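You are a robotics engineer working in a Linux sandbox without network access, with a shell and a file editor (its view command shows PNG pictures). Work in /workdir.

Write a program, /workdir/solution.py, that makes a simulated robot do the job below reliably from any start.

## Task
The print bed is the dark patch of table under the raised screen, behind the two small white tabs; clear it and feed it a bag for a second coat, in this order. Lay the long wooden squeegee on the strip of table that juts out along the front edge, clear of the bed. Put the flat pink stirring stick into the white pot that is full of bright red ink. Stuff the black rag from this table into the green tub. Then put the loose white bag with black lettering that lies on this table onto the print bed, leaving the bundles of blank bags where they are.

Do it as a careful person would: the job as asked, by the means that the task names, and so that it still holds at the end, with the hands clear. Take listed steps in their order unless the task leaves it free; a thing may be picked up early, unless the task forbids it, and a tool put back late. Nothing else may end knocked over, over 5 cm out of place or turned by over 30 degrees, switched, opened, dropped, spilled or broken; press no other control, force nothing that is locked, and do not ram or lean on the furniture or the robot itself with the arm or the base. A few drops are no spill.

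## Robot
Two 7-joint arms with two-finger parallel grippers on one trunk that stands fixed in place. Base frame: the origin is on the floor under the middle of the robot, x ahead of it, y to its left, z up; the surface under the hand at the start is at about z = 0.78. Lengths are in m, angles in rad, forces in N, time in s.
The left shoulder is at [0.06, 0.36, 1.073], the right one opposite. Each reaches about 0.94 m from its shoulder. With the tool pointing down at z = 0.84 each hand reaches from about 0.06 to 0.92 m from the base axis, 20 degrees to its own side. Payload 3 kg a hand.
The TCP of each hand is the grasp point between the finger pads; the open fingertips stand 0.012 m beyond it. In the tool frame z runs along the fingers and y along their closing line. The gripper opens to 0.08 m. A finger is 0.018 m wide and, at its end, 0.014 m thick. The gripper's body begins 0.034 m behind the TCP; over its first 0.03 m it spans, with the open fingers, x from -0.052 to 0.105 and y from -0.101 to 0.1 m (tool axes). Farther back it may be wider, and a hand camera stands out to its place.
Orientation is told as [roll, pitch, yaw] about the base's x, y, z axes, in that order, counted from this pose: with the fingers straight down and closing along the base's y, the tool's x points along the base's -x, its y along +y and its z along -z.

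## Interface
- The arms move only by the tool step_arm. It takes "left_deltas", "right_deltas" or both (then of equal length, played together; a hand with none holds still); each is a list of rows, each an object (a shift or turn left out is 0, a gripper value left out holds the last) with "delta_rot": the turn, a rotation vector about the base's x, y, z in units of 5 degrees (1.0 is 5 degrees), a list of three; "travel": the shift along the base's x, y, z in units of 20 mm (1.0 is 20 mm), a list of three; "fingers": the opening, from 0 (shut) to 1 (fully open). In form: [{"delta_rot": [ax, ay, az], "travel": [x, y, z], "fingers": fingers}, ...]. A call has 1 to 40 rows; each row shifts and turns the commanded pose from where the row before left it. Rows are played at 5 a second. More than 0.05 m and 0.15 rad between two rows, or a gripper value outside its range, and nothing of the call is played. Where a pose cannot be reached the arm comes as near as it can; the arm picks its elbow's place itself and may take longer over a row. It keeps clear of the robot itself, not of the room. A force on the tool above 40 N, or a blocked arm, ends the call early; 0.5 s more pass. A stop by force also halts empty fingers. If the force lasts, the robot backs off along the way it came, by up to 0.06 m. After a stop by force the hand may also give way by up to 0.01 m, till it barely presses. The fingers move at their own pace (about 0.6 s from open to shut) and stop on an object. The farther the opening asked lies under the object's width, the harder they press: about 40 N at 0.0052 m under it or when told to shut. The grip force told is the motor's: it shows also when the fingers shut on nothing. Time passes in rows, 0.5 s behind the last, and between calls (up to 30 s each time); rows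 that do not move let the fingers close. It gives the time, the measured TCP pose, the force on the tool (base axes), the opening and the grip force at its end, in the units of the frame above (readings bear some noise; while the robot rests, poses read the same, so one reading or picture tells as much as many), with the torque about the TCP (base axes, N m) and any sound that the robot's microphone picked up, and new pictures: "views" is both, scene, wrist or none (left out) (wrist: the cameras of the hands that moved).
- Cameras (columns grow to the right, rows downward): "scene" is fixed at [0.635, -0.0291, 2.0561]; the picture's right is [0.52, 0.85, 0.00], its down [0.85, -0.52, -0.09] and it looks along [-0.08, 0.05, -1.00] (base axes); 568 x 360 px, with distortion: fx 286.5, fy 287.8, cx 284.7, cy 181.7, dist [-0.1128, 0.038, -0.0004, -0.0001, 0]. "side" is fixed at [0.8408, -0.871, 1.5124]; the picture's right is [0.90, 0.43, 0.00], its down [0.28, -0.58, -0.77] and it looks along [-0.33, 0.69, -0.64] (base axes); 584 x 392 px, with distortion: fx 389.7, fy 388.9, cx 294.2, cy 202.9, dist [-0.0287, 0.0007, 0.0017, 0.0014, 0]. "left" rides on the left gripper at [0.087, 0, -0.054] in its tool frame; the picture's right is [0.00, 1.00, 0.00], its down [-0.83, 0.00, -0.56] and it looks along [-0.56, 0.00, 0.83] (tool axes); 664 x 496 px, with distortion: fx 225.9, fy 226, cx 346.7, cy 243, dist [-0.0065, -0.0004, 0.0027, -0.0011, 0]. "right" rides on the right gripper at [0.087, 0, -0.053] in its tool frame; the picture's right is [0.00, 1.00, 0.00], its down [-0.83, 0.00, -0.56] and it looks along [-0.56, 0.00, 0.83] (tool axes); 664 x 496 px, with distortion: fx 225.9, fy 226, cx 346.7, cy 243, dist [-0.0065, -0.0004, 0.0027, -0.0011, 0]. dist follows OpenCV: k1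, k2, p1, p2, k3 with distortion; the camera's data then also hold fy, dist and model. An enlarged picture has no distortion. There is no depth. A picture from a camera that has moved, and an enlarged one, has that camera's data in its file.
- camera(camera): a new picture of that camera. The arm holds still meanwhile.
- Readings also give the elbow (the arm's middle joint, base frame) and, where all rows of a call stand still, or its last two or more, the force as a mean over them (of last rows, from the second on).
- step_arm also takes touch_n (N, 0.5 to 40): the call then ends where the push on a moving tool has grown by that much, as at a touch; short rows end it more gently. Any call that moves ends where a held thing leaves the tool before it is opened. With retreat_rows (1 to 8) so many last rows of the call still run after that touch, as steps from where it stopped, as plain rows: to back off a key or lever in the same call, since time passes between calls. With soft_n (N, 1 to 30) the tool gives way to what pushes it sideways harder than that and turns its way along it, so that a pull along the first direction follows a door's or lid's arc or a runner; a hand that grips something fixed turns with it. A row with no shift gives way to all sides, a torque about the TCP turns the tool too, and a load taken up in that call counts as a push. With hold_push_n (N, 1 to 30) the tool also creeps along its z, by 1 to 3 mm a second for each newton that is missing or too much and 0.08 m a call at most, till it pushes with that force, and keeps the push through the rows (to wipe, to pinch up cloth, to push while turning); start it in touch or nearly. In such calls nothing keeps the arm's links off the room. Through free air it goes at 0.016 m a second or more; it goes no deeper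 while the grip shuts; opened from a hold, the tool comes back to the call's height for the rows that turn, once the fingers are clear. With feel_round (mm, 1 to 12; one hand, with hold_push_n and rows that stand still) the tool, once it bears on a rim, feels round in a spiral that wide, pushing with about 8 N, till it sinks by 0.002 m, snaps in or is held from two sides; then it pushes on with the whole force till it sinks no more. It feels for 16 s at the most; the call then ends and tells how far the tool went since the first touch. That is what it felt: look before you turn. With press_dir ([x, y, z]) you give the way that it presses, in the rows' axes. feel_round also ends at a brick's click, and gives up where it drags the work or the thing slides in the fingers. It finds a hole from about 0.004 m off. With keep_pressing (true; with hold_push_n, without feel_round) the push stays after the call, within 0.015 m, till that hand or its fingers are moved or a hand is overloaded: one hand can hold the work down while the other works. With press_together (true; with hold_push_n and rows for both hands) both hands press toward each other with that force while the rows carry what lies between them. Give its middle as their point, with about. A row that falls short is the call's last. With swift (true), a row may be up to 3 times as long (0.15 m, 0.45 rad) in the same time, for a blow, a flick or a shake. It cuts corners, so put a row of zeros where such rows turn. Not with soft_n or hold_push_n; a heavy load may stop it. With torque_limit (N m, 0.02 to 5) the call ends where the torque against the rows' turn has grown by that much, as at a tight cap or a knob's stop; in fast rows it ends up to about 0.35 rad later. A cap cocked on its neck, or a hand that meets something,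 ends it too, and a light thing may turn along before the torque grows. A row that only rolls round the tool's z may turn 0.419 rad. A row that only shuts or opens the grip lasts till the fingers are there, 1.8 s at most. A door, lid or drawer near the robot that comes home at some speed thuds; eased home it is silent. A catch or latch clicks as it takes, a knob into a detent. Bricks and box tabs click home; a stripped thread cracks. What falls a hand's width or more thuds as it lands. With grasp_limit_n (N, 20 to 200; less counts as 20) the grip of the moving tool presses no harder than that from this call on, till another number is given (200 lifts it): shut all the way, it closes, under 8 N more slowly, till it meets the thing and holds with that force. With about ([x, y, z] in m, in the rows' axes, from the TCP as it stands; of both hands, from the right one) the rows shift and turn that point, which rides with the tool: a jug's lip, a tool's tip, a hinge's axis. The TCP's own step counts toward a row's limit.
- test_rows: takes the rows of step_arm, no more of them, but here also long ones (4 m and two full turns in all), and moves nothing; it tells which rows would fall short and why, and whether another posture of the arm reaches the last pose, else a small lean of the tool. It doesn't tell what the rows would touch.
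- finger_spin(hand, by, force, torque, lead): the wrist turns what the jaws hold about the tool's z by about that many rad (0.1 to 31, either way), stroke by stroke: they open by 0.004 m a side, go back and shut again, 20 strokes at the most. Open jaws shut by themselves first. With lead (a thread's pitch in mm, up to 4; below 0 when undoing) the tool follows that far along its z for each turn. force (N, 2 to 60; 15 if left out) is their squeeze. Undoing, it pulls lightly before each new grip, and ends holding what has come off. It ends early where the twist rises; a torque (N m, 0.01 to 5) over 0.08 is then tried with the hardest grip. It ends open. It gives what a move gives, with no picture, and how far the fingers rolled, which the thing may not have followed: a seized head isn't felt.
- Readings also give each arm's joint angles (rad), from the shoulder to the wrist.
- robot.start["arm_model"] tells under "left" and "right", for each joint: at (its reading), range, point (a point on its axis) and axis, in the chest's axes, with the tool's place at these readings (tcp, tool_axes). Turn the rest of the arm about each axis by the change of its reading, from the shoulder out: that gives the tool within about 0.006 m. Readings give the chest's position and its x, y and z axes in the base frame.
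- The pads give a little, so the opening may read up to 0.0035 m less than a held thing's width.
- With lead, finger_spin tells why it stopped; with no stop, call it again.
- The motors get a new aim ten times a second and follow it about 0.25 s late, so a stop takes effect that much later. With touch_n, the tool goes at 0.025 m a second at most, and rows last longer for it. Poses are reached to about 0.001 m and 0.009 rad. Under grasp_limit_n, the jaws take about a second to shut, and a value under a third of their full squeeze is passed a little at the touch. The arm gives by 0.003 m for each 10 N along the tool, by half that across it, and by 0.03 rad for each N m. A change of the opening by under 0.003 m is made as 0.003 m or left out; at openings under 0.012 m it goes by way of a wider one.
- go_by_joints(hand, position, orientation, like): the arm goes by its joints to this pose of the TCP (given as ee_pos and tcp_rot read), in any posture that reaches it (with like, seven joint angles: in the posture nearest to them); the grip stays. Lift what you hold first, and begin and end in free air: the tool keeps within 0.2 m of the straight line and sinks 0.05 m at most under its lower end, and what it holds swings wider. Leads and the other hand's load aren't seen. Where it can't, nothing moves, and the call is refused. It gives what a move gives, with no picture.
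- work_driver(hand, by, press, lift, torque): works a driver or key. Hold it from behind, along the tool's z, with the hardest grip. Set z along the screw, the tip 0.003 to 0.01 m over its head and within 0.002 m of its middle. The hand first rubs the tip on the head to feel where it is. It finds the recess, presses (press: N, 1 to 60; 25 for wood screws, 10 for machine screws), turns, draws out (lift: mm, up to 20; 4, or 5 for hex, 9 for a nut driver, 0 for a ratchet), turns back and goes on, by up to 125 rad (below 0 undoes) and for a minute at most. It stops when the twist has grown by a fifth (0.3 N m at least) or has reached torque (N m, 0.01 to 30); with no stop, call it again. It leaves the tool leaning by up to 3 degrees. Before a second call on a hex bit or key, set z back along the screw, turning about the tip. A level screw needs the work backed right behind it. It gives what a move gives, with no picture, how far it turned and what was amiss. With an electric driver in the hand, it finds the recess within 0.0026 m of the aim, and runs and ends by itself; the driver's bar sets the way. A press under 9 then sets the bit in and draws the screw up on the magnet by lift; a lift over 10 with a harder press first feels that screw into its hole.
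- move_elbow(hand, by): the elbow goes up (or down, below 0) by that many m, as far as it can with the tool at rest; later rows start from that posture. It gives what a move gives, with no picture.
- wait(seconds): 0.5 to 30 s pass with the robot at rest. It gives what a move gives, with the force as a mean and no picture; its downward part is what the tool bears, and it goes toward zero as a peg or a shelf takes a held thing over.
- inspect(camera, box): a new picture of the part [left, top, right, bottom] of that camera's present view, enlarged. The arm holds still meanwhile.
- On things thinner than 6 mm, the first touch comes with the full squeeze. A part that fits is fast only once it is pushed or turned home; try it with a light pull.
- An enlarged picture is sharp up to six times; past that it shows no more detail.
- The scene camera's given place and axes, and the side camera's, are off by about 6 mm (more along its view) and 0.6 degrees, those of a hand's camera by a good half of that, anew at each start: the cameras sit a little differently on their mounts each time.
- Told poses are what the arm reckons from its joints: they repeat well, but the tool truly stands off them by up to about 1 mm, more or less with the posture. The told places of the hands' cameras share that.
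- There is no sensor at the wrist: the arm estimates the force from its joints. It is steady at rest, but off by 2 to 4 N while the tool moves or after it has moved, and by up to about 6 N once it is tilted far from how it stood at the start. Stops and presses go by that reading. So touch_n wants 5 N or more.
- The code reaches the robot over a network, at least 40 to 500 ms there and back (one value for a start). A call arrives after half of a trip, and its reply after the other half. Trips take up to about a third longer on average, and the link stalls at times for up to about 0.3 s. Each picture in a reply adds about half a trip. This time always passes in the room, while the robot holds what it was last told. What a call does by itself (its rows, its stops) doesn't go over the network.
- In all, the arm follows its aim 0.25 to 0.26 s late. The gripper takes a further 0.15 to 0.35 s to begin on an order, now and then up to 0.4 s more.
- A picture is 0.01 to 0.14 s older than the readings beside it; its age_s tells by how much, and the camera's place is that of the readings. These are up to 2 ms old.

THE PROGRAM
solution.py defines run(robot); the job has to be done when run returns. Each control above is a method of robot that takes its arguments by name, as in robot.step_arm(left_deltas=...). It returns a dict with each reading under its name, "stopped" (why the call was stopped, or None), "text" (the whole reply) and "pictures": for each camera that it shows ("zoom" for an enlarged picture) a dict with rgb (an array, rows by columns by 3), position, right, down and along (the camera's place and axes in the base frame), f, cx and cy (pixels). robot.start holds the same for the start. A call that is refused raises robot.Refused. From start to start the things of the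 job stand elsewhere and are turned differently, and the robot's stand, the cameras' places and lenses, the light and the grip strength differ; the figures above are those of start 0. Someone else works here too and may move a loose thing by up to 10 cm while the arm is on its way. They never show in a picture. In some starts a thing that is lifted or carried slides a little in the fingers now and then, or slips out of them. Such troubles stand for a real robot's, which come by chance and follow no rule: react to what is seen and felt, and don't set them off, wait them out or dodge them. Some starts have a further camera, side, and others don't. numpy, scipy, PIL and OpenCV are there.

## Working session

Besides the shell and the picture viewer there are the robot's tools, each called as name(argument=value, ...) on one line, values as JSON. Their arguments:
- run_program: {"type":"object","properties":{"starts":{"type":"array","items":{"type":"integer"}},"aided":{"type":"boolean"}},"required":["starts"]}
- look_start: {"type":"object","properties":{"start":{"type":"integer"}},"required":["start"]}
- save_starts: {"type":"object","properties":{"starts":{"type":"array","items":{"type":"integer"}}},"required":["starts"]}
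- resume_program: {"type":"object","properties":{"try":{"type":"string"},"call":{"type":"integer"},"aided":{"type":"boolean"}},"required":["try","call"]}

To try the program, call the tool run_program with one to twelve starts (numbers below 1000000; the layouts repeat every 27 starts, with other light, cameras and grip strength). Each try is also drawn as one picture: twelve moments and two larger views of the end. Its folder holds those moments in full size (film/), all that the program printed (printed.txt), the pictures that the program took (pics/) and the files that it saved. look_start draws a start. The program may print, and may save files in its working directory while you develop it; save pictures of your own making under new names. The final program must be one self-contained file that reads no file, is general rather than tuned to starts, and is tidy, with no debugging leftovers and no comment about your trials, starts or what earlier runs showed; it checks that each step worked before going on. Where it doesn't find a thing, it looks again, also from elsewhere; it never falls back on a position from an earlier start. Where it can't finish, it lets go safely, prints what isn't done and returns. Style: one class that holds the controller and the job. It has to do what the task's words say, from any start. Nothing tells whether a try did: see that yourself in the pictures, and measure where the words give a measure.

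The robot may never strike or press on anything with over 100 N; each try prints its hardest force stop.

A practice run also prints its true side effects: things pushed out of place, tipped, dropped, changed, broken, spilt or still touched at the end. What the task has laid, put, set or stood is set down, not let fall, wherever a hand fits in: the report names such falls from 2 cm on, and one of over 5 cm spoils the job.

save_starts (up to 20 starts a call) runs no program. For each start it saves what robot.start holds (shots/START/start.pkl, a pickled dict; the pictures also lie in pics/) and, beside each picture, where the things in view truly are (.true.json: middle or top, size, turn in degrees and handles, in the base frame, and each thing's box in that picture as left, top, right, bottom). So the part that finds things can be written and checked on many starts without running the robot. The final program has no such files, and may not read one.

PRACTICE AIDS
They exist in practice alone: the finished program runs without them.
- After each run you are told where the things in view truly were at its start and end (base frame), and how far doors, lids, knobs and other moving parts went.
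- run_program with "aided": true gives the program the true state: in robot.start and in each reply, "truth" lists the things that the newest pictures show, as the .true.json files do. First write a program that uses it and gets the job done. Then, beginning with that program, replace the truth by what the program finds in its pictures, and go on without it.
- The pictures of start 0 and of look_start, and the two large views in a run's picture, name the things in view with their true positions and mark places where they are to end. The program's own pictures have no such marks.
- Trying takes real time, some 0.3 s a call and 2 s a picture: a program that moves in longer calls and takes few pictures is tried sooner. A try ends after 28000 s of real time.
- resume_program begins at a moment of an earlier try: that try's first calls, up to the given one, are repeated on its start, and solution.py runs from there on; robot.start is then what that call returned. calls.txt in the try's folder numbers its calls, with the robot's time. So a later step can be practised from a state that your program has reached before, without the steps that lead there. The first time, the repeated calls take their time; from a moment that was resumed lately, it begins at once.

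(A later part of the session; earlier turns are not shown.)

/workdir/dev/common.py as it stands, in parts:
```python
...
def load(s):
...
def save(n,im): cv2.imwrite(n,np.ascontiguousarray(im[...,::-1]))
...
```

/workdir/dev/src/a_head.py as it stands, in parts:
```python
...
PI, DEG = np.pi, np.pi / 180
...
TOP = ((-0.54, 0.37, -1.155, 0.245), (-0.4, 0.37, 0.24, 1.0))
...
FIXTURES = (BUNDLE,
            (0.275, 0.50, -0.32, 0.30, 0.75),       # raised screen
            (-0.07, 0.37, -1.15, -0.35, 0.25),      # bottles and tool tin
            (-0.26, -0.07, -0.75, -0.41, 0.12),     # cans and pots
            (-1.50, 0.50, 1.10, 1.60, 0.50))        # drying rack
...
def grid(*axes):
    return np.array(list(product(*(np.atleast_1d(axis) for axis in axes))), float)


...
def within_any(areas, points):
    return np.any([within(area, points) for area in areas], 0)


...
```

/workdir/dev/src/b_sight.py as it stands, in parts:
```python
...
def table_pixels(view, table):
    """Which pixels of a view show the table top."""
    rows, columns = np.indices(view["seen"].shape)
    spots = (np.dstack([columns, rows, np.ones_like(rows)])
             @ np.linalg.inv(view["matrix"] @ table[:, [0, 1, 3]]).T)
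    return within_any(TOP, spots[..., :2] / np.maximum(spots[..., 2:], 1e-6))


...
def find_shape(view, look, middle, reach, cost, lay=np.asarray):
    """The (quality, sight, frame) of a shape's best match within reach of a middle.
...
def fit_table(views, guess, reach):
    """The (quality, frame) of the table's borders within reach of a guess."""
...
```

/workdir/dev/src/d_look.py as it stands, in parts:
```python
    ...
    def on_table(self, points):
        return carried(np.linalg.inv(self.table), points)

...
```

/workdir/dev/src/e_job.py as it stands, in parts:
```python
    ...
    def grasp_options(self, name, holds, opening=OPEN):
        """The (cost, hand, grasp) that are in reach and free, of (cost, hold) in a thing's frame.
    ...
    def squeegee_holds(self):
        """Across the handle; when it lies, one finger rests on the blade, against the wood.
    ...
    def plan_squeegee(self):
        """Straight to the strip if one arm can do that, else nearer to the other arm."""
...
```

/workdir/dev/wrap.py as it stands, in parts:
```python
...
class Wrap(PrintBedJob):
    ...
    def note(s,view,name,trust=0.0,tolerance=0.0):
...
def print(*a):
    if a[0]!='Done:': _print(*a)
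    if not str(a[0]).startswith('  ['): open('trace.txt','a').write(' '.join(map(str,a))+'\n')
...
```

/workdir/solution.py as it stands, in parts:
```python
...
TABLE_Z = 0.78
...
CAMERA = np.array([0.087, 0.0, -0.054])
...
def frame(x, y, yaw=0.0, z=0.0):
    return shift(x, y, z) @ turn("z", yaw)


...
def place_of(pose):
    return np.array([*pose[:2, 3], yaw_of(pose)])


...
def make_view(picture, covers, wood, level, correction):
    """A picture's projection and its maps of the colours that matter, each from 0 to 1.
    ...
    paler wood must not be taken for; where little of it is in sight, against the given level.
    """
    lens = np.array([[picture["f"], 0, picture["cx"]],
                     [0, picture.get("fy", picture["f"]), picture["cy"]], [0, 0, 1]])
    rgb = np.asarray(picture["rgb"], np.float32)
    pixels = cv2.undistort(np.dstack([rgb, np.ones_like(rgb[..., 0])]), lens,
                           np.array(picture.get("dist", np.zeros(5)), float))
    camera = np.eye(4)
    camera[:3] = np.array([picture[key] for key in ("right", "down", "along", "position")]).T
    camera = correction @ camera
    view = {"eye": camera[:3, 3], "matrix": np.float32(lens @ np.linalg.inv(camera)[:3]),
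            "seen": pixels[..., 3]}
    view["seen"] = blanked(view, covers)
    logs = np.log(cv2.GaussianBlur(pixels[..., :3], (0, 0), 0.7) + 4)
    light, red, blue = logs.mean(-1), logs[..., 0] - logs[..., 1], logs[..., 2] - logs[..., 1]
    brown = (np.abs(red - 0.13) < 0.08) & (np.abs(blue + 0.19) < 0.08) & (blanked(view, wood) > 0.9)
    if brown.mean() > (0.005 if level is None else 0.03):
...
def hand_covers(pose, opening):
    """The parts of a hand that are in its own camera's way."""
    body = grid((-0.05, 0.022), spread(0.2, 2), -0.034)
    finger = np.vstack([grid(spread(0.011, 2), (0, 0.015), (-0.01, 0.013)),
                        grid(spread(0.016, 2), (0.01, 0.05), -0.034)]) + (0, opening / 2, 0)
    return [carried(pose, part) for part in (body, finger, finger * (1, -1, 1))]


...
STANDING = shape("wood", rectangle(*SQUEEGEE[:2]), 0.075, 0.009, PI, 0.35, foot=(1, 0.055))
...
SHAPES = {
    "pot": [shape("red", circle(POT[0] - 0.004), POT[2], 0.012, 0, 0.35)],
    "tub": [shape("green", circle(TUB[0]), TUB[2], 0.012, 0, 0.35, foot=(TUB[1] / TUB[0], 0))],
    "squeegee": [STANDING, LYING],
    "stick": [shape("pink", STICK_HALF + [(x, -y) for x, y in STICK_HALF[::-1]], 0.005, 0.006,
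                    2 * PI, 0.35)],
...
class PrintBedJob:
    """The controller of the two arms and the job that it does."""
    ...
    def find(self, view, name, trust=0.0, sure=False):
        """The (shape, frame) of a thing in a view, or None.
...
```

run_program(starts=[220,221,222,223,224,225,226], aided=false)

```text
start 220: the program ran to its end; ended at 256 s after 118 calls; force stops 0; side effects: none; picture: runs/039_start220/film.png
truly, at the start (base frame, m): long squeegee middle [0.605, 0.013, 0.821], turned 14.0 degrees; table front strip top [0.375, -0.595, 0.78], turned -90.0 degrees; pink ink stirrer middle [0.883, 0.027, 0.783], turned 28.0 degrees; red ink pot middle [0.288, 0.072, 0.828], turned -9.0 degrees; black rag middle [0.759, -0.332, 0.789], its own corners [[0.69, -0.384, 0.78], [0.823, -0.389, 0.78], [0.83, -0.268, 0.78], [0.678, -0.268, 0.784]], 72% lying open; green tub middle [0.481, -0.44, 0.835], turned -106.0 degrees; freshly printed carrier bag middle [0.763, 0.413, 0.812], its own corners [[0.792, 0.755, 0.819], [0.441, 0.33, 0.78], [0.731, 0.08, 0.78], [1.083, 0.495, 0.782]], 100% lying open; print bed top [0.792, -0.143, 0.78], turned -90.0 degrees; lid middle [0.777, -0.566, 1.008], turned 4.0 degrees
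truly, at the end (base frame, m): long squeegee middle [0.407, -0.162, 0.79], turned 90.0 degrees; table front strip top [0.375, -0.595, 0.78], turned -90.0 degrees; pink ink stirrer middle [0.28, 0.054, 0.854], turned 65.0 degrees; red ink pot middle [0.286, 0.071, 0.828], turned -9.0 degrees; black rag middle [0.485, -0.448, 0.819], its own corners [[0.442, -0.461, 0.785], [0.51, -0.487, 0.786], [0.526, -0.46, 0.784], [0.512, -0.396, 0.785]], 28% lying open; green tub middle [0.481, -0.44, 0.835], turned -106.0 degrees; freshly printed carrier bag middle [0.8, -0.146, 0.78], its own corners [[0.589, 0.126, 0.78], [0.611, -0.433, 0.78], [1.01, -0.418, 0.78], [0.989, 0.141, 0.78]], 100% lying open; print bed top [0.792, -0.143, 0.78], turned -90.0 degrees
truly, parts that move: printing screen turns from 0 (shut) to 100 (open) degrees: 100 at the start, 100 to 100 on the way, 100 at the end
Done: finding the things
Done: laying the squeegee on the front strip
Done: putting the stick into the red ink
Done: stuffing the rag into the green tub
Done: putting the bag onto the print bed
Done: checking that all has stayed in place

start 221: the program ran to its end; ended at 295 s after 116 calls; force stops 0; side effects: none; picture: runs/039_start221/film.png
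truly, at the start (base frame, m): long squeegee middle [0.609, -0.08, 0.821], turned 10.0 degrees; table front strip top [0.375, -0.595, 0.78], turned -90.0 degrees; pink ink stirrer middle [0.883, -0.09, 0.783], turned -149.0 degrees; red ink pot middle [0.469, 0.07, 0.828], turned -56.0 degrees; black rag middle [0.759, -0.332, 0.789], its own corners [[0.691, -0.384, 0.78], [0.823, -0.389, 0.78], [0.83, -0.267, 0.78], [0.678, -0.268, 0.784]], 72% lying open; green tub middle [0.399, -0.518, 0.835], turned 80.0 degrees; freshly printed carrier bag middle [0.763, 0.413, 0.812], its own corners [[0.792, 0.755, 0.819], [0.441, 0.33, 0.78], [0.731, 0.08, 0.78], [1.083, 0.495, 0.782]], 100% lying open; print bed top [0.792, -0.143, 0.78], turned -90.0 degrees; lid middle [0.777, -0.566, 1.008], turned 4.0 degrees; green ink pot middle [0.675, -0.6, 0.828], turned -50.0 degrees
truly, at the end (base frame, m): long squeegee middle [0.365, -0.206, 0.79], turned 90.0 degrees; table front strip top [0.375, -0.595, 0.78], turned -90.0 degrees; pink ink stirrer middle [0.455, 0.059, 0.854], turned -147.0 degrees; red ink pot middle [0.469, 0.07, 0.828], turned -56.0 degrees; black rag middle [0.413, -0.504, 0.805], its own corners [[0.356, -0.495, 0.784], [0.433, -0.558, 0.787], [0.421, -0.549, 0.784], [0.422, -0.496, 0.784]], 23% lying open; green tub middle [0.399, -0.518, 0.835], turned 80.0 degrees; freshly printed carrier bag middle [0.798, -0.15, 0.78], its own corners [[0.596, 0.128, 0.78], [0.6, -0.432, 0.78], [1.0, -0.429, 0.78], [0.996, 0.131, 0.78]], 100% lying open; print bed top [0.792, -0.143, 0.78], turned -90.0 degrees
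truly, parts that move: printing screen turns from 0 (shut) to 100 (open) degrees: 100 at the start, 100 to 100 on the way, 100 at the end
Done: finding the things
Done: laying the squeegee on the front strip
Done: putting the stick into the red ink
Done: stuffing the rag into the green tub
Done: putting the bag onto the print bed
Done: checking that all has stayed in place

start 222: the program ran to its end; ended at 246 s after 123 calls; force stops 0; side effects: none; picture: runs/039_start222/film.png
truly, at the start (base frame, m): long squeegee middle [0.654, -0.152, 0.822], turned -34.0 degrees; table front strip top [0.325, -0.645, 0.78], turned -90.0 degrees; pink ink stirrer middle [0.897, -0.256, 0.783], turned -177.0 degrees; red ink pot middle [0.373, -0.065, 0.828], turned -48.0 degrees; black rag middle [0.709, -0.382, 0.789], its own corners [[0.64, -0.434, 0.78], [0.773, -0.439, 0.78], [0.78, -0.318, 0.78], [0.628, -0.318, 0.784]], 72% lying open; green tub middle [0.34, -0.297, 0.835], turned 66.0 degrees; freshly printed carrier bag middle [0.713, 0.363, 0.812], its own corners [[0.742, 0.705, 0.819], [0.391, 0.28, 0.78], [0.681, 0.03, 0.78], [1.033, 0.445, 0.782]], 100% lying open; print bed top [0.742, -0.193, 0.78], turned -90.0 degrees
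truly, at the end (base frame, m): long squeegee middle [0.32, -0.57, 0.79], turned -90.0 degrees; table front strip top [0.325, -0.645, 0.78], turned -90.0 degrees; pink ink stirrer middle [0.357, -0.072, 0.854], turned -152.0 degrees; red ink pot middle [0.373, -0.065, 0.828], turned -48.0 degrees; black rag middle [0.333, -0.299, 0.813], its own corners [[0.303, -0.345, 0.87], [0.37, -0.28, 0.784], [0.358, -0.244, 0.784], [0.287, -0.297, 0.788]], 25% lying open; green tub middle [0.34, -0.297, 0.835], turned 66.0 degrees; freshly printed carrier bag middle [0.752, -0.199, 0.78], its own corners [[0.551, 0.08, 0.78], [0.554, -0.48, 0.781], [0.954, -0.478, 0.78], [0.951, 0.082, 0.78]], 100% lying open; print bed top [0.742, -0.193, 0.78], turned -90.0 degrees
truly, parts that move: printing screen turns from 0 (shut) to 100 (open) degrees: 100 at the start, 100 to 100 on the way, 100 at the end
Done: finding the things
Done: laying the squeegee on the front strip
Done: putting the stick into the red ink
Done: stuffing the rag into the green tub
Done: putting the bag onto the print bed
Done: checking that all has stayed in place

start 223: the program ran to its end; ended at 431 s after 182 calls; force stops 0; side effects: none; picture: runs/039_start223/film.png
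truly, at the start (base frame, m): long squeegee middle [0.846, 0.042, 0.821], turned -24.0 degrees; table front strip top [0.325, -0.545, 0.78], turned -90.0 degrees; pink ink stirrer middle [0.854, -0.097, 0.783], turned 172.0 degrees; red ink pot middle [0.243, -0.071, 0.828], turned -124.0 degrees; black rag middle [0.709, -0.282, 0.789], its own corners [[0.64, -0.334, 0.78], [0.773, -0.339, 0.78], [0.78, -0.218, 0.78], [0.628, -0.218, 0.784]], 72% lying open; green tub middle [0.314, -0.234, 0.835], turned 173.0 degrees; freshly printed carrier bag middle [0.713, 0.463, 0.812], its own corners [[0.742, 0.805, 0.819], [0.391, 0.38, 0.78], [0.681, 0.13, 0.78], [1.033, 0.545, 0.782]], 100% lying open; print bed top [0.742, -0.093, 0.78], turned -90.0 degrees; lid middle [0.727, -0.516, 1.008], turned 4.0 degrees
truly, at the end (base frame, m): long squeegee middle [0.321, -0.548, 0.79], turned 90.0 degrees; table front strip top [0.325, -0.545, 0.78], turned -90.0 degrees; pink ink stirrer middle [0.231, -0.085, 0.854], turned -132.0 degrees; red ink pot middle [0.243, -0.071, 0.828], turned -124.0 degrees; black rag middle [0.308, -0.24, 0.811], its own corners [[0.277, -0.221, 0.788], [0.267, -0.254, 0.784], [0.351, -0.193, 0.79], [0.323, -0.202, 0.789]], 21% lying open; green tub middle [0.314, -0.234, 0.835], turned 173.0 degrees; freshly printed carrier bag middle [0.74, -0.096, 0.78], its own corners [[0.542, 0.185, 0.78], [0.539, -0.374, 0.78], [0.938, -0.377, 0.78], [0.942, 0.183, 0.78]], 100% lying open; print bed top [0.742, -0.093, 0.78], turned -90.0 degrees
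truly, parts that move: printing screen turns from 0 (shut) to 100 (open) degrees: 100 at the start, 100 to 100 on the way, 100 at the end; left wing screw turns from 0 (shut) to 180 (open) degrees: -0 at the start, -0 to -0 on the way, -0 at the end; middle wing screw turns from 0 (shut) to 180 (open) degrees: -0 at the start, -0 to -0 on the way, -0 at the end; right wing screw turns from 0 (shut) to 180 (open) degrees: -0 at the start, -0 to -0 on the way, -0 at the end
Done: finding the things
laying the squeegee on the front strip: no arm can get at the squeegee where it lies
laying the squeegee on the front strip: what the left hand held has slipped out of it
laying the squeegee on the front strip: what the right hand held has slipped out of it
laying the squeegee on the front strip: what the right hand held has slipped out of it
Done: laying the squeegee on the front strip
Done: putting the stick into the red ink
Done: stuffing the rag into the green tub
Done: putting the bag onto the print bed
Done: checking that all has stayed in place

start 224: the program ran to its end; ended at 319 s after 156 calls; force stops 0; side effects: none; picture: runs/039_start224/film.png
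truly, at the start (base frame, m): long squeegee middle [0.677, -0.073, 0.821], turned -94.0 degrees; table front strip top [0.375, -0.595, 0.78], turned -90.0 degrees; pink ink stirrer middle [0.769, -0.089, 0.783], turned 101.0 degrees; red ink pot middle [0.354, -0.073, 0.828], turned -33.0 degrees; black rag middle [0.759, -0.332, 0.789], its own corners [[0.691, -0.384, 0.78], [0.823, -0.389, 0.78], [0.83, -0.267, 0.78], [0.678, -0.268, 0.784]], 72% lying open; green tub middle [0.322, -0.618, 0.835], turned -150.0 degrees; freshly printed carrier bag middle [0.763, 0.413, 0.812], its own corners [[0.792, 0.755, 0.819], [0.441, 0.33, 0.78], [0.731, 0.08, 0.78], [1.083, 0.495, 0.782]], 100% lying open; print bed top [0.792, -0.143, 0.78], turned -90.0 degrees
truly, at the end (base frame, m): long squeegee middle [0.369, -0.312, 0.79], turned -90.0 degrees; table front strip top [0.375, -0.595, 0.78], turned -90.0 degrees; pink ink stirrer middle [0.343, -0.062, 0.854], turned -44.0 degrees; red ink pot middle [0.356, -0.074, 0.828], turned -33.0 degrees; black rag middle [0.317, -0.622, 0.809], its own corners [[0.34, -0.66, 0.784], [0.359, -0.575, 0.792], [0.262, -0.62, 0.818], [0.276, -0.649, 0.793]], 27% lying open; green tub middle [0.322, -0.618, 0.835], turned -150.0 degrees; freshly printed carrier bag middle [0.804, -0.133, 0.78], its own corners [[0.606, 0.148, 0.78], [0.602, -0.412, 0.78], [1.002, -0.414, 0.78], [1.006, 0.145, 0.78]], 100% lying open; print bed top [0.792, -0.143, 0.78], turned -90.0 degrees
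truly, parts that move: middle wing screw turns from 0 (shut) to 180 (open) degrees: -0 at the start, -0 to -0 on the way, -0 at the end
Done: finding the things
Done: laying the squeegee on the front strip
putting the stick into the red ink: what the right hand held has slipped out of it
Done: putting the stick into the red ink
Done: stuffing the rag into the green tub
Done: putting the bag onto the print bed
Done: checking that all has stayed in place

start 225: the program ran to its end; ended at 314 s after 136 calls; force stops 0; side effects: none; picture: runs/039_start225/film.png
truly, at the start (base frame, m): long squeegee middle [0.602, -0.151, 0.821], turned -166.0 degrees; table front strip top [0.325, -0.545, 0.78], turned -90.0 degrees; pink ink stirrer middle [0.871, -0.109, 0.783], turned 40.0 degrees; red ink pot middle [0.411, 0.003, 0.828], turned 15.0 degrees; black rag middle [0.709, -0.282, 0.789], its own corners [[0.64, -0.334, 0.78], [0.773, -0.339, 0.78], [0.78, -0.218, 0.78], [0.628, -0.218, 0.784]], 72% lying open; green tub middle [0.298, -0.28, 0.835], turned 40.0 degrees; freshly printed carrier bag middle [0.713, 0.463, 0.812], its own corners [[0.742, 0.805, 0.819], [0.391, 0.38, 0.78], [0.681, 0.13, 0.78], [1.033, 0.545, 0.782]], 100% lying open; print bed top [0.742, -0.093, 0.78], turned -90.0 degrees; lid middle [0.727, -0.516, 1.008], turned 4.0 degrees; large thinner bottle middle [0.727, -0.516, 0.896], turned 4.0 degrees
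truly, at the end (base frame, m): long squeegee middle [0.286, -0.589, 0.79], turned -89.0 degrees; table front strip top [0.325, -0.545, 0.78], turned -90.0 degrees; pink ink stirrer middle [0.395, -0.006, 0.854], turned 28.0 degrees; red ink pot middle [0.411, 0.003, 0.828], turned 15.0 degrees; black rag middle [0.296, -0.277, 0.812], its own corners [[0.259, -0.266, 0.879], [0.321, -0.324, 0.785], [0.302, -0.287, 0.784], [0.251, -0.272, 0.784]], 24% lying open; green tub middle [0.298, -0.28, 0.835], turned 40.0 degrees; freshly printed carrier bag middle [0.756, -0.097, 0.78], its own corners [[0.56, 0.186, 0.78], [0.552, -0.373, 0.78], [0.951, -0.38, 0.78], [0.96, 0.18, 0.78]], 100% lying open; print bed top [0.742, -0.093, 0.78], turned -90.0 degrees
truly, parts that move: printing screen turns from 0 (shut) to 100 (open) degrees: 100 at the start, 100 to 100 on the way, 100 at the end; right wing screw turns from 0 (shut) to 180 (open) degrees: -0 at the start, -0 to -0 on the way, -0 at the end
Done: finding the things
Done: laying the squeegee on the front strip
Done: putting the stick into the red ink
Done: stuffing the rag into the green tub
Done: putting the bag onto the print bed
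Done: checking that all has stayed in place

start 226: the program ran to its end; ended at 242 s after 113 calls; force stops 0; side effects: none; picture: runs/039_start226/film.png
truly, at the start (base frame, m): long squeegee middle [0.681, 0.305, 0.821], turned 54.0 degrees; table front strip top [0.757, -0.155, 0.78], turned -45.0 degrees; pink ink stirrer middle [0.829, 0.626, 0.783], turned -155.0 degrees; red ink pot middle [0.322, 0.343, 0.828], turned -158.0 degrees; black rag middle [0.843, 0.302, 0.789], its own corners [[0.83, 0.217, 0.78], [0.928, 0.307, 0.78], [0.847, 0.398, 0.78], [0.74, 0.29, 0.784]], 72% lying open; green tub middle [0.463, 0.117, 0.835], turned 81.0 degrees; freshly printed carrier bag middle [0.317, 0.832, 0.812], its own corners [[0.096, 1.094, 0.819], [0.149, 0.545, 0.78], [0.531, 0.574, 0.78], [0.486, 1.116, 0.782]], 100% lying open; print bed top [0.732, 0.459, 0.78], turned -45.0 degrees; lid middle [1.02, 0.15, 1.008], turned 49.0 degrees
truly, at the end (base frame, m): long squeegee middle [0.677, -0.069, 0.79], turned 135.0 degrees; table front strip top [0.757, -0.155, 0.78], turned -45.0 degrees; pink ink stirrer middle [0.304, 0.341, 0.854], turned -178.0 degrees; red ink pot middle [0.322, 0.343, 0.828], turned -158.0 degrees; black rag middle [0.464, 0.118, 0.815], its own corners [[0.42, 0.086, 0.784], [0.457, 0.084, 0.784], [0.471, 0.173, 0.784], [0.438, 0.166, 0.786]], 25% lying open; green tub middle [0.463, 0.117, 0.835], turned 81.0 degrees; freshly printed carrier bag middle [0.732, 0.454, 0.781], its own corners [[0.394, 0.518, 0.78], [0.782, 0.114, 0.78], [1.068, 0.391, 0.78], [0.683, 0.795, 0.78]], 100% lying open; print bed top [0.732, 0.459, 0.78], turned -45.0 degrees
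truly, parts that move: printing screen turns from 0 (shut) to 100 (open) degrees: 100 at the start, 100 to 100 on the way, 100 at the end
Done: finding the things
Done: laying the squeegee on the front strip
Done: putting the stick into the red ink
Done: stuffing the rag into the green tub
Done: putting the bag onto the print bed
Done: checking that all has stayed in place
```

```bash
cd /workdir; md5sum solution.py runs/039_start226/solution.py; python3 - <<'E'
import numpy as np
# squeegee(x,y,yaw), strip(x,y,yaw), stick, pot, pot0, rag, tub, bag, bed
D={212:((.391,-.731,-91),(.375,-.645,-90),(.28,-.067),(.295,-.056),(.295,-.056),(.371,-.327),(.374,-.331),(.808,-.189),(.792,-.193)),
213:((.316,-.2,-90),(.325,-.645,-90),(.363,.041),(.379,.05),(.379,.05),(.37,-.466),(.377,-.467),(.744,-.193),(.742,-.193)),
214:((.295,-.466,-90),(.325,-.345,-90),(.271,.155),(.285,.146),(.285,.146),(.39,-.098),(.394,-.098),(.743,.102),(.742,.107)),
215:((.422,-.277,-90),(.425,-.595,-90),(.5,-.074),(.518,-.069),(.518,-.069),(.477,-.527),(.479,-.533),(.852,-.145),(.842,-.143)),
216:((.28,-.496,-91),(.325,-.545,-90),(.301,-.074),(.318,-.067),(.319,-.066),(.45,-.379),(.449,-.369),(.757,-.095),(.742,-.093)),
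217:((.348,-.752,-90),(.325,-.595,-90),(.285,-.178),(.299,-.168),(.299,-.168),(.45,-.472),(.447,-.47),(.765,-.14),(.742,-.143)),
218:((.321,-.183,90),(.325,-.545,-90),(.337,.051),(.349,.063),(.35,.064),(.288,-.437),(.282,-.442),(.765,-.088),(.742,-.093)),
219:((.339,-.787,90),(.325,-.545,-90),(.296,-.134),(.311,-.124),(.311,-.124),(.38,-.496),(.386,-.498),(.761,-.099),(.742,-.093)),
220:((.407,-.162,90),(.375,-.595,-90),(.28,.054),(.286,.071),(.288,.072),(.485,-.448),(.481,-.44),(.8,-.146),(.792,-.143)),
221:((.365,-.206,90),(.375,-.595,-90),(.455,.059),(.469,.07),(.469,.07),(.413,-.504),(.399,-.518),(.798,-.15),(.792,-.143)),
222:((.32,-.57,-90),(.325,-.645,-90),(.357,-.072),(.373,-.065),(.373,-.065),(.333,-.299),(.34,-.297),(.752,-.199),(.742,-.193)),
223:((.321,-.548,90),(.325,-.545,-90),(.231,-.085),(.243,-.071),(.243,-.071),(.308,-.24),(.314,-.234),(.74,-.096),(.742,-.093)),
224:((.369,-.312,-90),(.375,-.595,-90),(.343,-.062),(.356,-.074),(.354,-.073),(.317,-.622),(.322,-.618),(.804,-.133),(.792,-.143)),
225:((.286,-.589,-89),(.325,-.545,-90),(.395,-.006),(.411,.003),(.411,.003),(.296,-.277),(.298,-.28),(.756,-.097),(.742,-.093)),
226:((.677,-.069,135),(.757,-.155,-45),(.304,.341),(.322,.343),(.322,.343),(.464,.118),(.463,.117),(.732,.454),(.732,.459))}
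d=lambda a,b: np.hypot(a[0]-b[0],a[1]-b[1])
R=lambda deg:(lambda a:np.array([[np.cos(a),np.sin(a)],[-np.sin(a),np.cos(a)]]))(np.radians(deg))
for s,(q,st,k,p,p0,r,t,b,bed) in D.items():
    c=(np.array([(i*.1475,j*.041) for i in(-1,1) for j in(-1,1)])@R(q[2])+q[:2]-np.array(st[:2]))@R(-st[2])
    print(s,'squeegee margin in strip %.3f | stick-pot %.3f | pot moved %.3f | rag-tub %.3f | bag-bed %.3f'%(min((.12-abs(c[:,1])).min(),(.695-abs(c[:,0])).min()),d(k,p),d(p,p0),d(r,t),d(b,bed)))
E
grep -c slipped runs/03[789]_start*/printed.txt | grep -v ':0'; grep -il "thud" runs/03[789]_start*/*.txt
```

```text
63223e2b1961ab7923cead34c12e4e1d  solution.py
63223e2b1961ab7923cead34c12e4e1d  runs/039_start226/solution.py
212 squeegee margin in strip 0.060 | stick-pot 0.019 | pot moved 0.000 | rag-tub 0.005 | bag-bed 0.016
213 squeegee margin in strip 0.070 | stick-pot 0.018 | pot moved 0.000 | rag-tub 0.007 | bag-bed 0.002
214 squeegee margin in strip 0.049 | stick-pot 0.017 | pot moved 0.000 | rag-tub 0.004 | bag-bed 0.005
215 squeegee margin in strip 0.076 | stick-pot 0.019 | pot moved 0.000 | rag-tub 0.006 | bag-bed 0.010
216 squeegee margin in strip 0.031 | stick-pot 0.018 | pot moved 0.001 | rag-tub 0.010 | bag-bed 0.015
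217 squeegee margin in strip 0.056 | stick-pot 0.017 | pot moved 0.000 | rag-tub 0.004 | bag-bed 0.023
218 squeegee margin in strip 0.075 | stick-pot 0.017 | pot moved 0.001 | rag-tub 0.008 | bag-bed 0.024
219 squeegee margin in strip 0.065 | stick-pot 0.018 | pot moved 0.000 | rag-tub 0.006 | bag-bed 0.020
220 squeegee margin in strip 0.047 | stick-pot 0.018 | pot moved 0.002 | rag-tub 0.009 | bag-bed 0.009
221 squeegee margin in strip 0.069 | stick-pot 0.018 | pot moved 0.000 | rag-tub 0.020 | bag-bed 0.009
222 squeegee margin in strip 0.074 | stick-pot 0.017 | pot moved 0.000 | rag-tub 0.007 | bag-bed 0.012
223 squeegee margin in strip 0.075 | stick-pot 0.018 | pot moved 0.000 | rag-tub 0.008 | bag-bed 0.004
224 squeegee margin in strip 0.073 | stick-pot 0.018 | pot moved 0.002 | rag-tub 0.006 | bag-bed 0.016
225 squeegee margin in strip 0.037 | stick-pot 0.018 | pot moved 0.000 | rag-tub 0.004 | bag-bed 0.015
226 squeegee margin in strip 0.075 | stick-pot 0.018 | pot moved 0.000 | rag-tub 0.001 | bag-bed 0.005
runs/037_start206/printed.txt:2
runs/037_start211/printed.txt:2
runs/038_start214/printed.txt:1
runs/038_start216/printed.txt:2
runs/038_start217/printed.txt:2
runs/039_start223/printed.txt:3
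runs/039_start224/printed.txt:1
```

View /workdir/runs/039_start223/film.png

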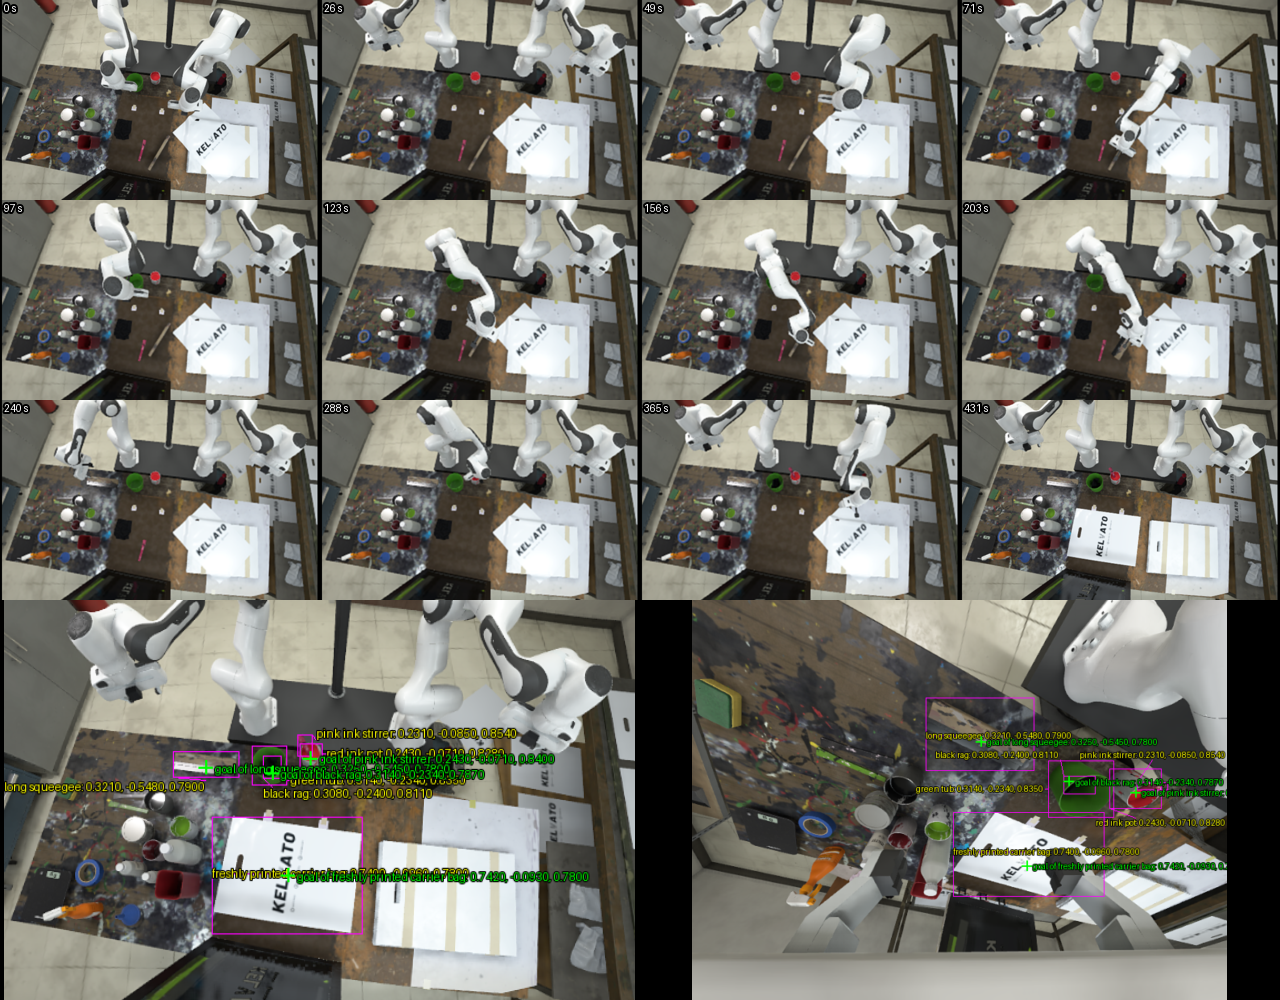

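View /workdir/runs/039_start225/film.png

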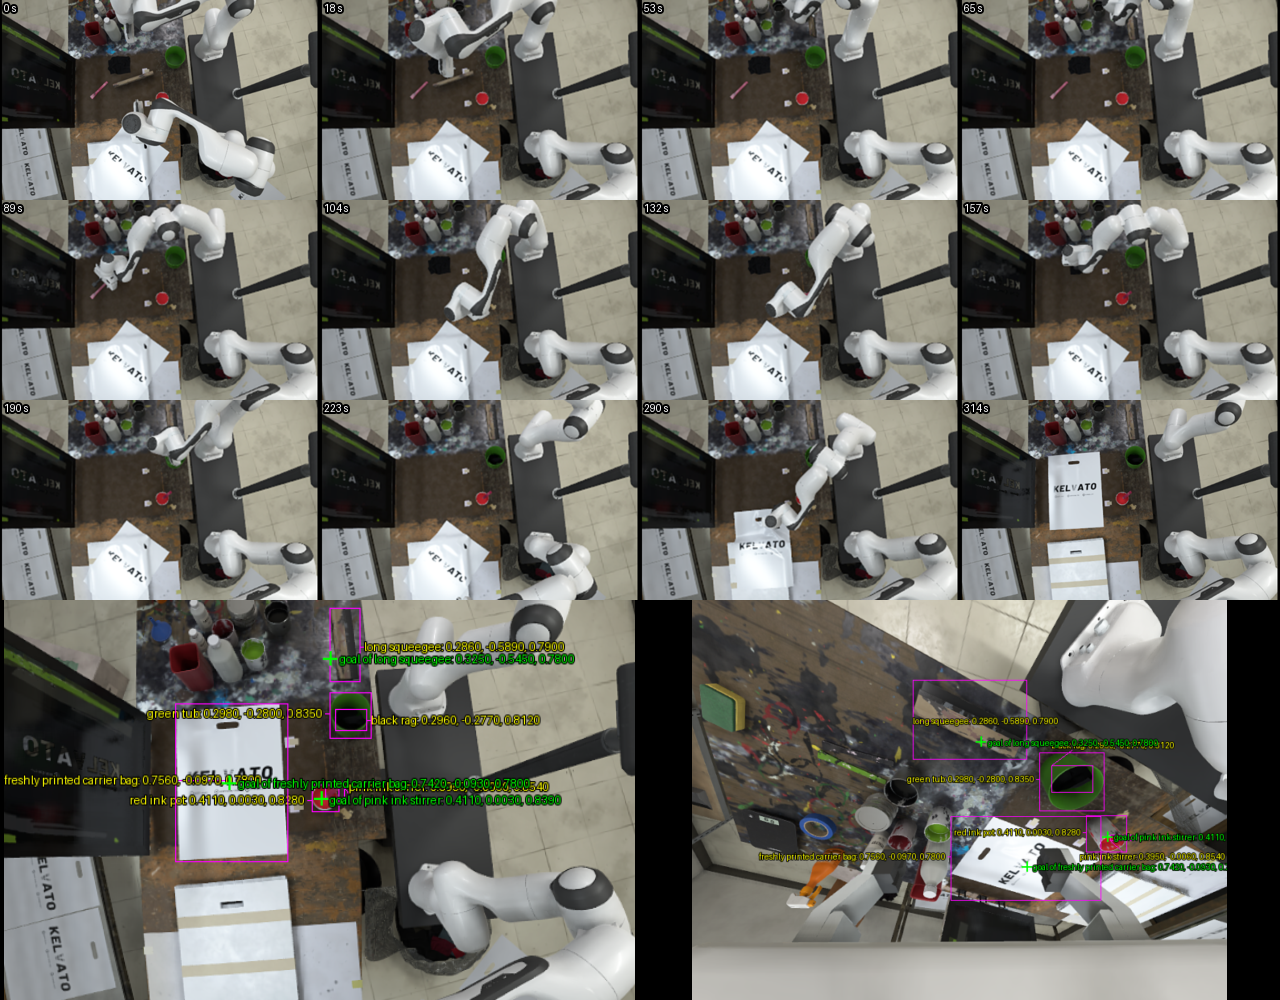

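View /workdir/runs/039_start226/film.png

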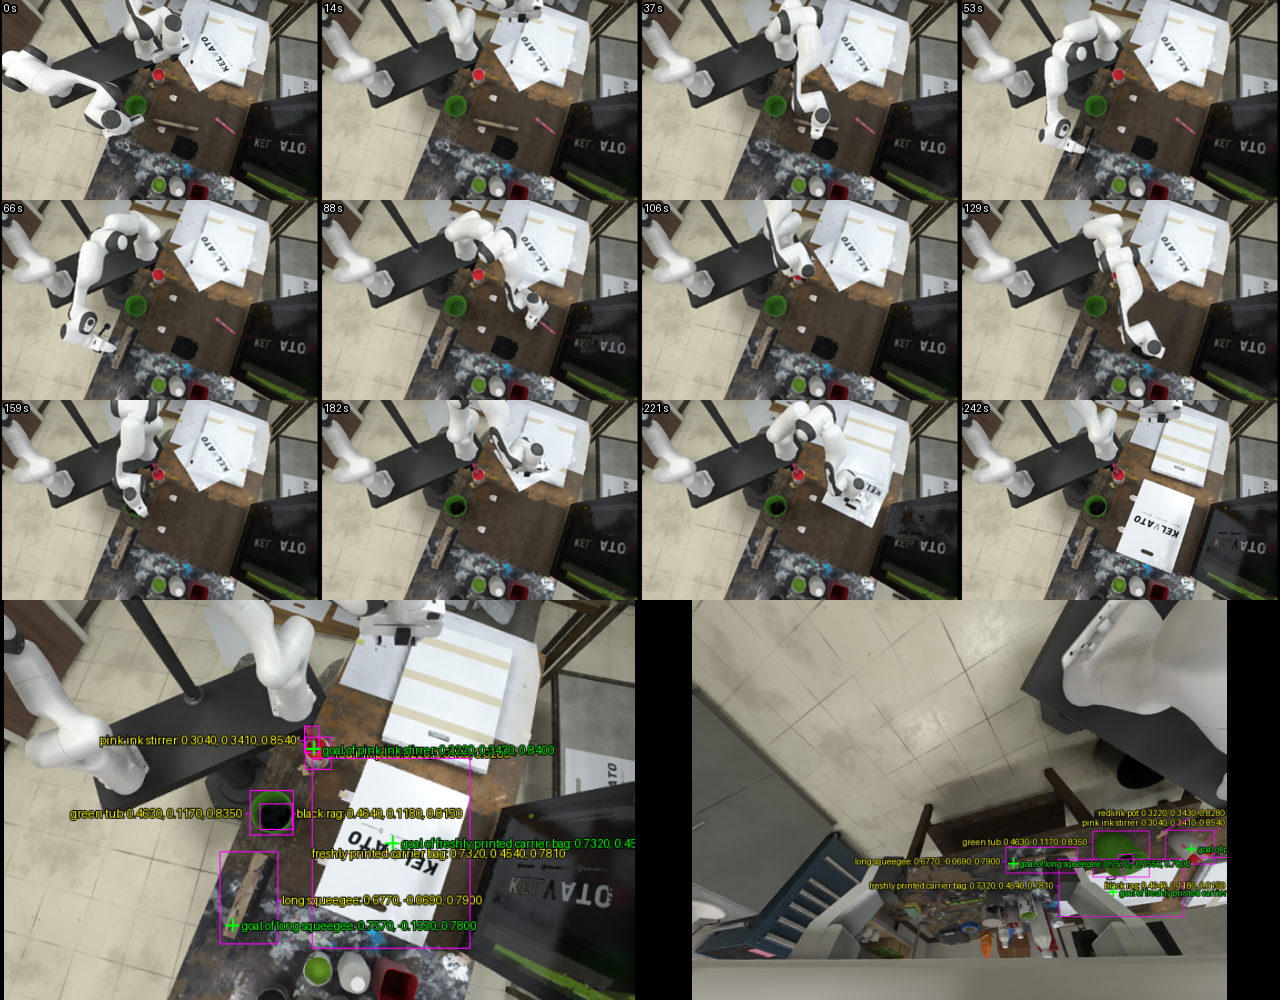

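```bash
cd /workdir && head -45 runs/039_start223/calls.txt | cut -c1-220; ls runs/039_start223/pics | head -20
```

```text
1 4.2 s step_arm
2 7.7 s step_arm
3 7.8 s camera
4 8.1 s camera
5 8.4 s camera
6 11.7 s go_by_joints
7 15.4 s step_arm
8 17.8 s go_by_joints
9 18.0 s camera
10 25.6 s step_arm
11 27.6 s go_by_joints
12 31.3 s step_arm
13 33.5 s go_by_joints
14 33.7 s camera
15 37.8 s step_arm
16 38.0 s camera
17 41.7 s step_arm
18 43.8 s go_by_joints
19 45.8 s go_by_joints
20 49.3 s step_arm
21 51.5 s go_by_joints
22 51.7 s camera
23 53.2 s test_rows
24 53.5 s test_rows
25 59.1 s step_arm
26 60.9 s go_by_joints
27 61.1 s camera
28 63.4 s step_arm
29 63.5 s camera
30 65.1 s step_arm
31 69.4 s step_arm
32 70.9 s step_arm
33 72.2 s step_arm
34 74.2 s step_arm
35 76.4 s step_arm
36 81.9 s step_arm
37 86.3 s step_arm
38 88.5 s go_by_joints
39 88.6 s camera
40 97.0 s test_rows
41 97.2 s test_rows
42 104.3 s step_arm
43 106.1 s go_by_joints
44 106.2 s camera
45 109.6 s step_arm
000_left.json
000_left.png
000_right.json
000_right.png
000_scene.json
000_scene.png
000_side.json
000_side.png
004_scene.json
004_scene.png
005_left.json
005_left.png
006_right.json
006_right.png
011_right.json
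011_right.png
018_right.json
018_right.png
021_right.json
021_right.png
```

```bash
cd /workdir && ls runs/039_start223/pics | grep png | head -12; cat runs/039_start223/pics/011_right.json; cat > dev/r223.py <<'E'
import sys, json, glob, numpy as np
from PIL import Image
sys.path.insert(0,'/workdir')
import solution as S
from solution import *
d='/workdir/runs/039_start223/pics/'
def pic(n):
    j=json.load(open(d+n+'.json')); j['rgb']=np.array(Image.open(d+n+'.png').convert('RGB')); return j
def hand_pose(p):
    C=np.array([p['right'],p['down'],p['along']]).T
    T=np.array([[0,1,0],[-.83,0,-.56],[-.56,0,.83]]).T; T=T/np.linalg.norm(T,axis=0)
    R=C@np.linalg.inv(T); P=np.eye(4); P[:3,:3]=R; P[:3,3]=np.array(p['position'])-R@CAMERA; return P
class Rb:
    start={}
    class Refused(Exception): pass
J=PrintBedJob(Rb()); J.table=frame(.742,-.093,0,TABLE_Z)
names=[f.split('/')[-1][:-4] for f in sorted(glob.glob(d+'*.png')) if ('left' in f or 'right' in f)]
print(names[:12])
for n in names[4:9]:
    p=pic(n); P=hand_pose(p)
    v=make_view(p,hand_covers(P,.08),[],None,np.eye(4))
    print(n,P[:3,3].round(3))
    for name in SHAPES:
        f=J.find(v,name)
        print('   ',name,None if f is None else (place_of(f[1])*(1,1,180/np.pi)).round(3), '' if f is None or name!='squeegee' else f[0] is STANDING)
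E
python3 dev/r223.py
```

```text
000_left.png
000_right.png
000_scene.png
000_side.png
004_scene.png
005_left.png
006_right.png
011_right.png
018_right.png
021_right.png
029_left.png
035_left.png
{"position": [0.4632, -0.1464, 1.3538], "right": [-0.0039, 1.0, -0.0055], "down": [0.939, 0.0056, 0.3439], "along": [0.3439, -0.0039, -0.939], "f": 225.9, "cx": 346.7, "cy": 243.0, "fy": 226.0, "dist": [-0.0065, -0.0004, 0.0027, -0.0011, 0], "model": "radial", "age_s": 0.021}['000_left', '000_right', '005_left', '006_right', '011_right', '018_right', '021_right', '029_left', '035_left', '037_left', '052_right', '059_right']
011_right [ 0.535 -0.147  1.28 ]
    pot [ 0.239 -0.072  0.   ] 
    tub [ 0.305 -0.236  0.   ] 
    squeegee None 
    stick [ 8.4300e-01 -1.0000e-01  1.7251e+02] 
    rag [  0.693  -0.282 176.359] 
    bag [ 0.703  0.455 49.718] 
018_right [ 0.537 -0.148  1.28 ]
    pot [ 0.24  -0.072  0.   ] 
    tub [ 0.305 -0.236  0.   ] 
    squeegee None 
    stick [ 8.43000e-01 -1.00000e-01  1.72339e+02] 
    rag [  0.693  -0.283 175.344] 
    bag [ 0.703  0.455 49.692] 
021_right [ 0.435 -0.398  1.28 ]
    pot [ 0.237 -0.071  0.   ] 
    tub [ 0.308 -0.235  0.   ] 
    squeegee None 
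    stick None 
    rag [  0.691  -0.286 177.373] 
    bag [ 0.705  0.45  46.789] 
029_left [0.538 0.202 1.279]
    pot [ 0.248 -0.073  0.   ] 
    tub [ 0.32  -0.229  0.   ] 
    squeegee [8.58000e-01 3.90000e-02 1.55827e+02] True
    stick [ 8.59000e-01 -9.90000e-02  1.71831e+02] 
    rag [ 0.702 -0.28  -2.731] 
    bag [ 0.715  0.467 49.894] 
035_left [0.785 0.031 1.095]
    pot None 
    tub None 
    squeegee [8.48000e-01 4.10000e-02 1.55976e+02] True
    stick [ 8.54000e-01 -9.90000e-02  1.72339e+02] 
    rag [ 0.725 -0.289 85.505] 
    bag None 
```

```bash
cd /workdir && cat >> dev/r223.py <<'E'
print('---')
import cv2
p=pic('011_right'); P=hand_pose(p)
v=make_view(p,hand_covers(P,.08),[],None,np.eye(4))
val,J.table=fit_table([v],frame(.742,-.093,0,TABLE_Z),.036); print(val,place_of(J.table))
vv={**v,'wood':np.float32(v['wood']*table_pixels(v,J.table))}
def cost(m):
    s=J.on_table(m); return (~within_any(TOP,s)|within_any(FIXTURES,s))*1.0
for look in SHAPES['squeegee']:
    val,sight,pose=find_shape(vv,look,J.table[:3,3],1.0,cost)
    print(look is STANDING,round(val,3),round(sight,2),(place_of(pose)*(1,1,180/np.pi)).round(3))
im=np.hstack([p['rgb'],np.dstack([np.uint8(vv['wood']*255)]*3)])
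Image.fromarray(im).save('/workdir/out/m.png')
E
python3 dev/r223.py | sed -n '/---/,$p'
```

```text
---
0.7370055847647348 [ 0.73575293 -0.09830372 -0.00445665]
True 0.437 0.9 [8.41000e-01 4.70000e-02 1.52203e+02]
False 0.462 0.25 [   0.861    0.213 -109.814]
```

View /workdir/out/m.png

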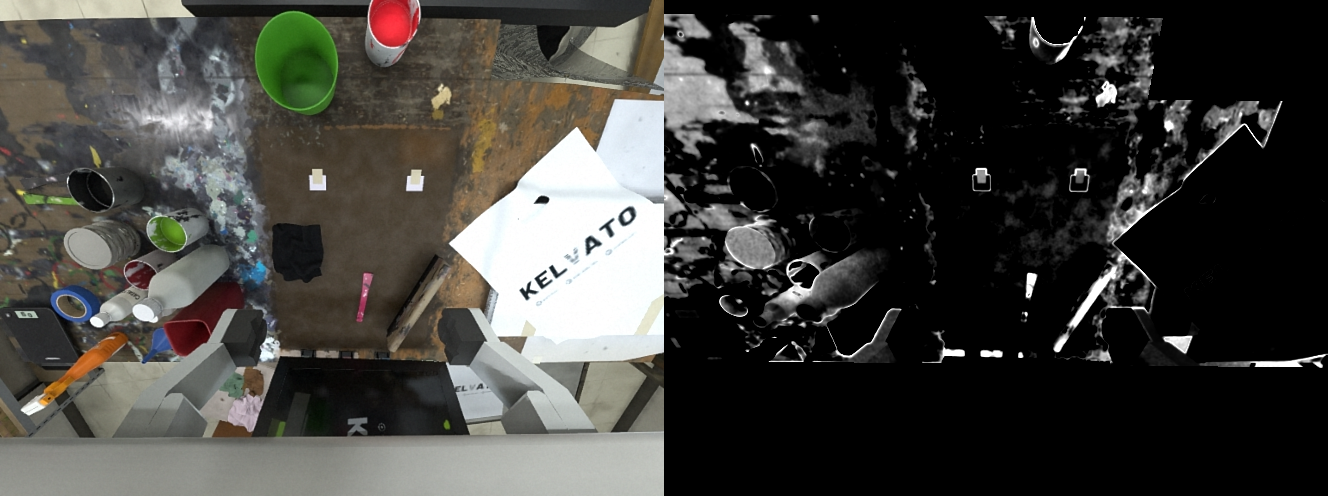

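```bash
cd /workdir && cat >> dev/r223.py <<'E'
print('===')
for name in ('pot','tub','stick','rag','bag'):
    J.note(v,name)
J.can_follow=lambda *a: True
for place,up in (((.841,.047,152.2),True),((.846,.042,156),True),((.858,.039,155.8),True),((.861,.213,-109.8),False),((.83,.05,152),True),((.85,.045,150),True)):
    J.at['squeegee']=frame(place[0],place[1],place[2]*DEG,TABLE_Z); J.upright=up
    g=J.grasp_options('squeegee',J.squeegee_holds())
    r=J.plan_squeegee()
    print(place,up,len(g),[(round(c,2),h) for c,h,_ in g[:4]],None if r is None else (r[0],r[2][:3,3].round(2)))
# sensitivity of the first sighting to the table's estimate
J.at.pop('squeegee')
for dx,dy,dyaw in grid((-.002,0,.002),(-.002,0,.002),(-.003,.003)):
    T=J.table; J.table=T@frame(dx,dy,dyaw); f=J.find(v,'squeegee'); J.table=T
    print(None if f is None else (f[0] is STANDING,(place_of(f[1])*(1,1,180/np.pi)).round(3).tolist()),end=' ')
E
python3 dev/r223.py | sed -n '/===/,$p'
```

```text
===
(0.841, 0.047, 152.2) True 6 [(np.float64(0.5), 'left'), (np.float64(0.72), 'left'), (np.float64(0.81), 'left'), (np.float64(0.81), 'left')] ('left', array([0.54, 0.05, 0.88]))
(0.846, 0.042, 156) True 5 [(np.float64(0.55), 'left'), (np.float64(0.79), 'left'), (np.float64(0.8), 'left'), (np.float64(0.9), 'left')] ('left', array([0.54, 0.05, 0.88]))
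(0.858, 0.039, 155.8) True 4 [(np.float64(0.8), 'left'), (np.float64(0.88), 'left'), (np.float64(0.98), 'left'), (np.float64(1.11), 'left')] ('left', array([0.52, 0.06, 0.88]))
(0.861, 0.213, -109.8) False 0 [] None
(0.83, 0.05, 152) True 6 [(np.float64(0.49), 'left'), (np.float64(0.51), 'left'), (np.float64(0.81), 'left'), (np.float64(0.81), 'left')] ('left', array([0.54, 0.05, 0.88]))
(0.85, 0.045, 150) True 4 [(np.float64(0.65), 'left'), (np.float64(0.83), 'left'), (np.float64(0.86), 'left'), (np.float64(1.15), 'left')] ('left', array([0.54, 0.05, 0.88]))
None None None None None None None None None None None None (True, [1.049, 0.613, 103.716]) None (True, [1.049, 0.612, 103.796]) None None None 
```

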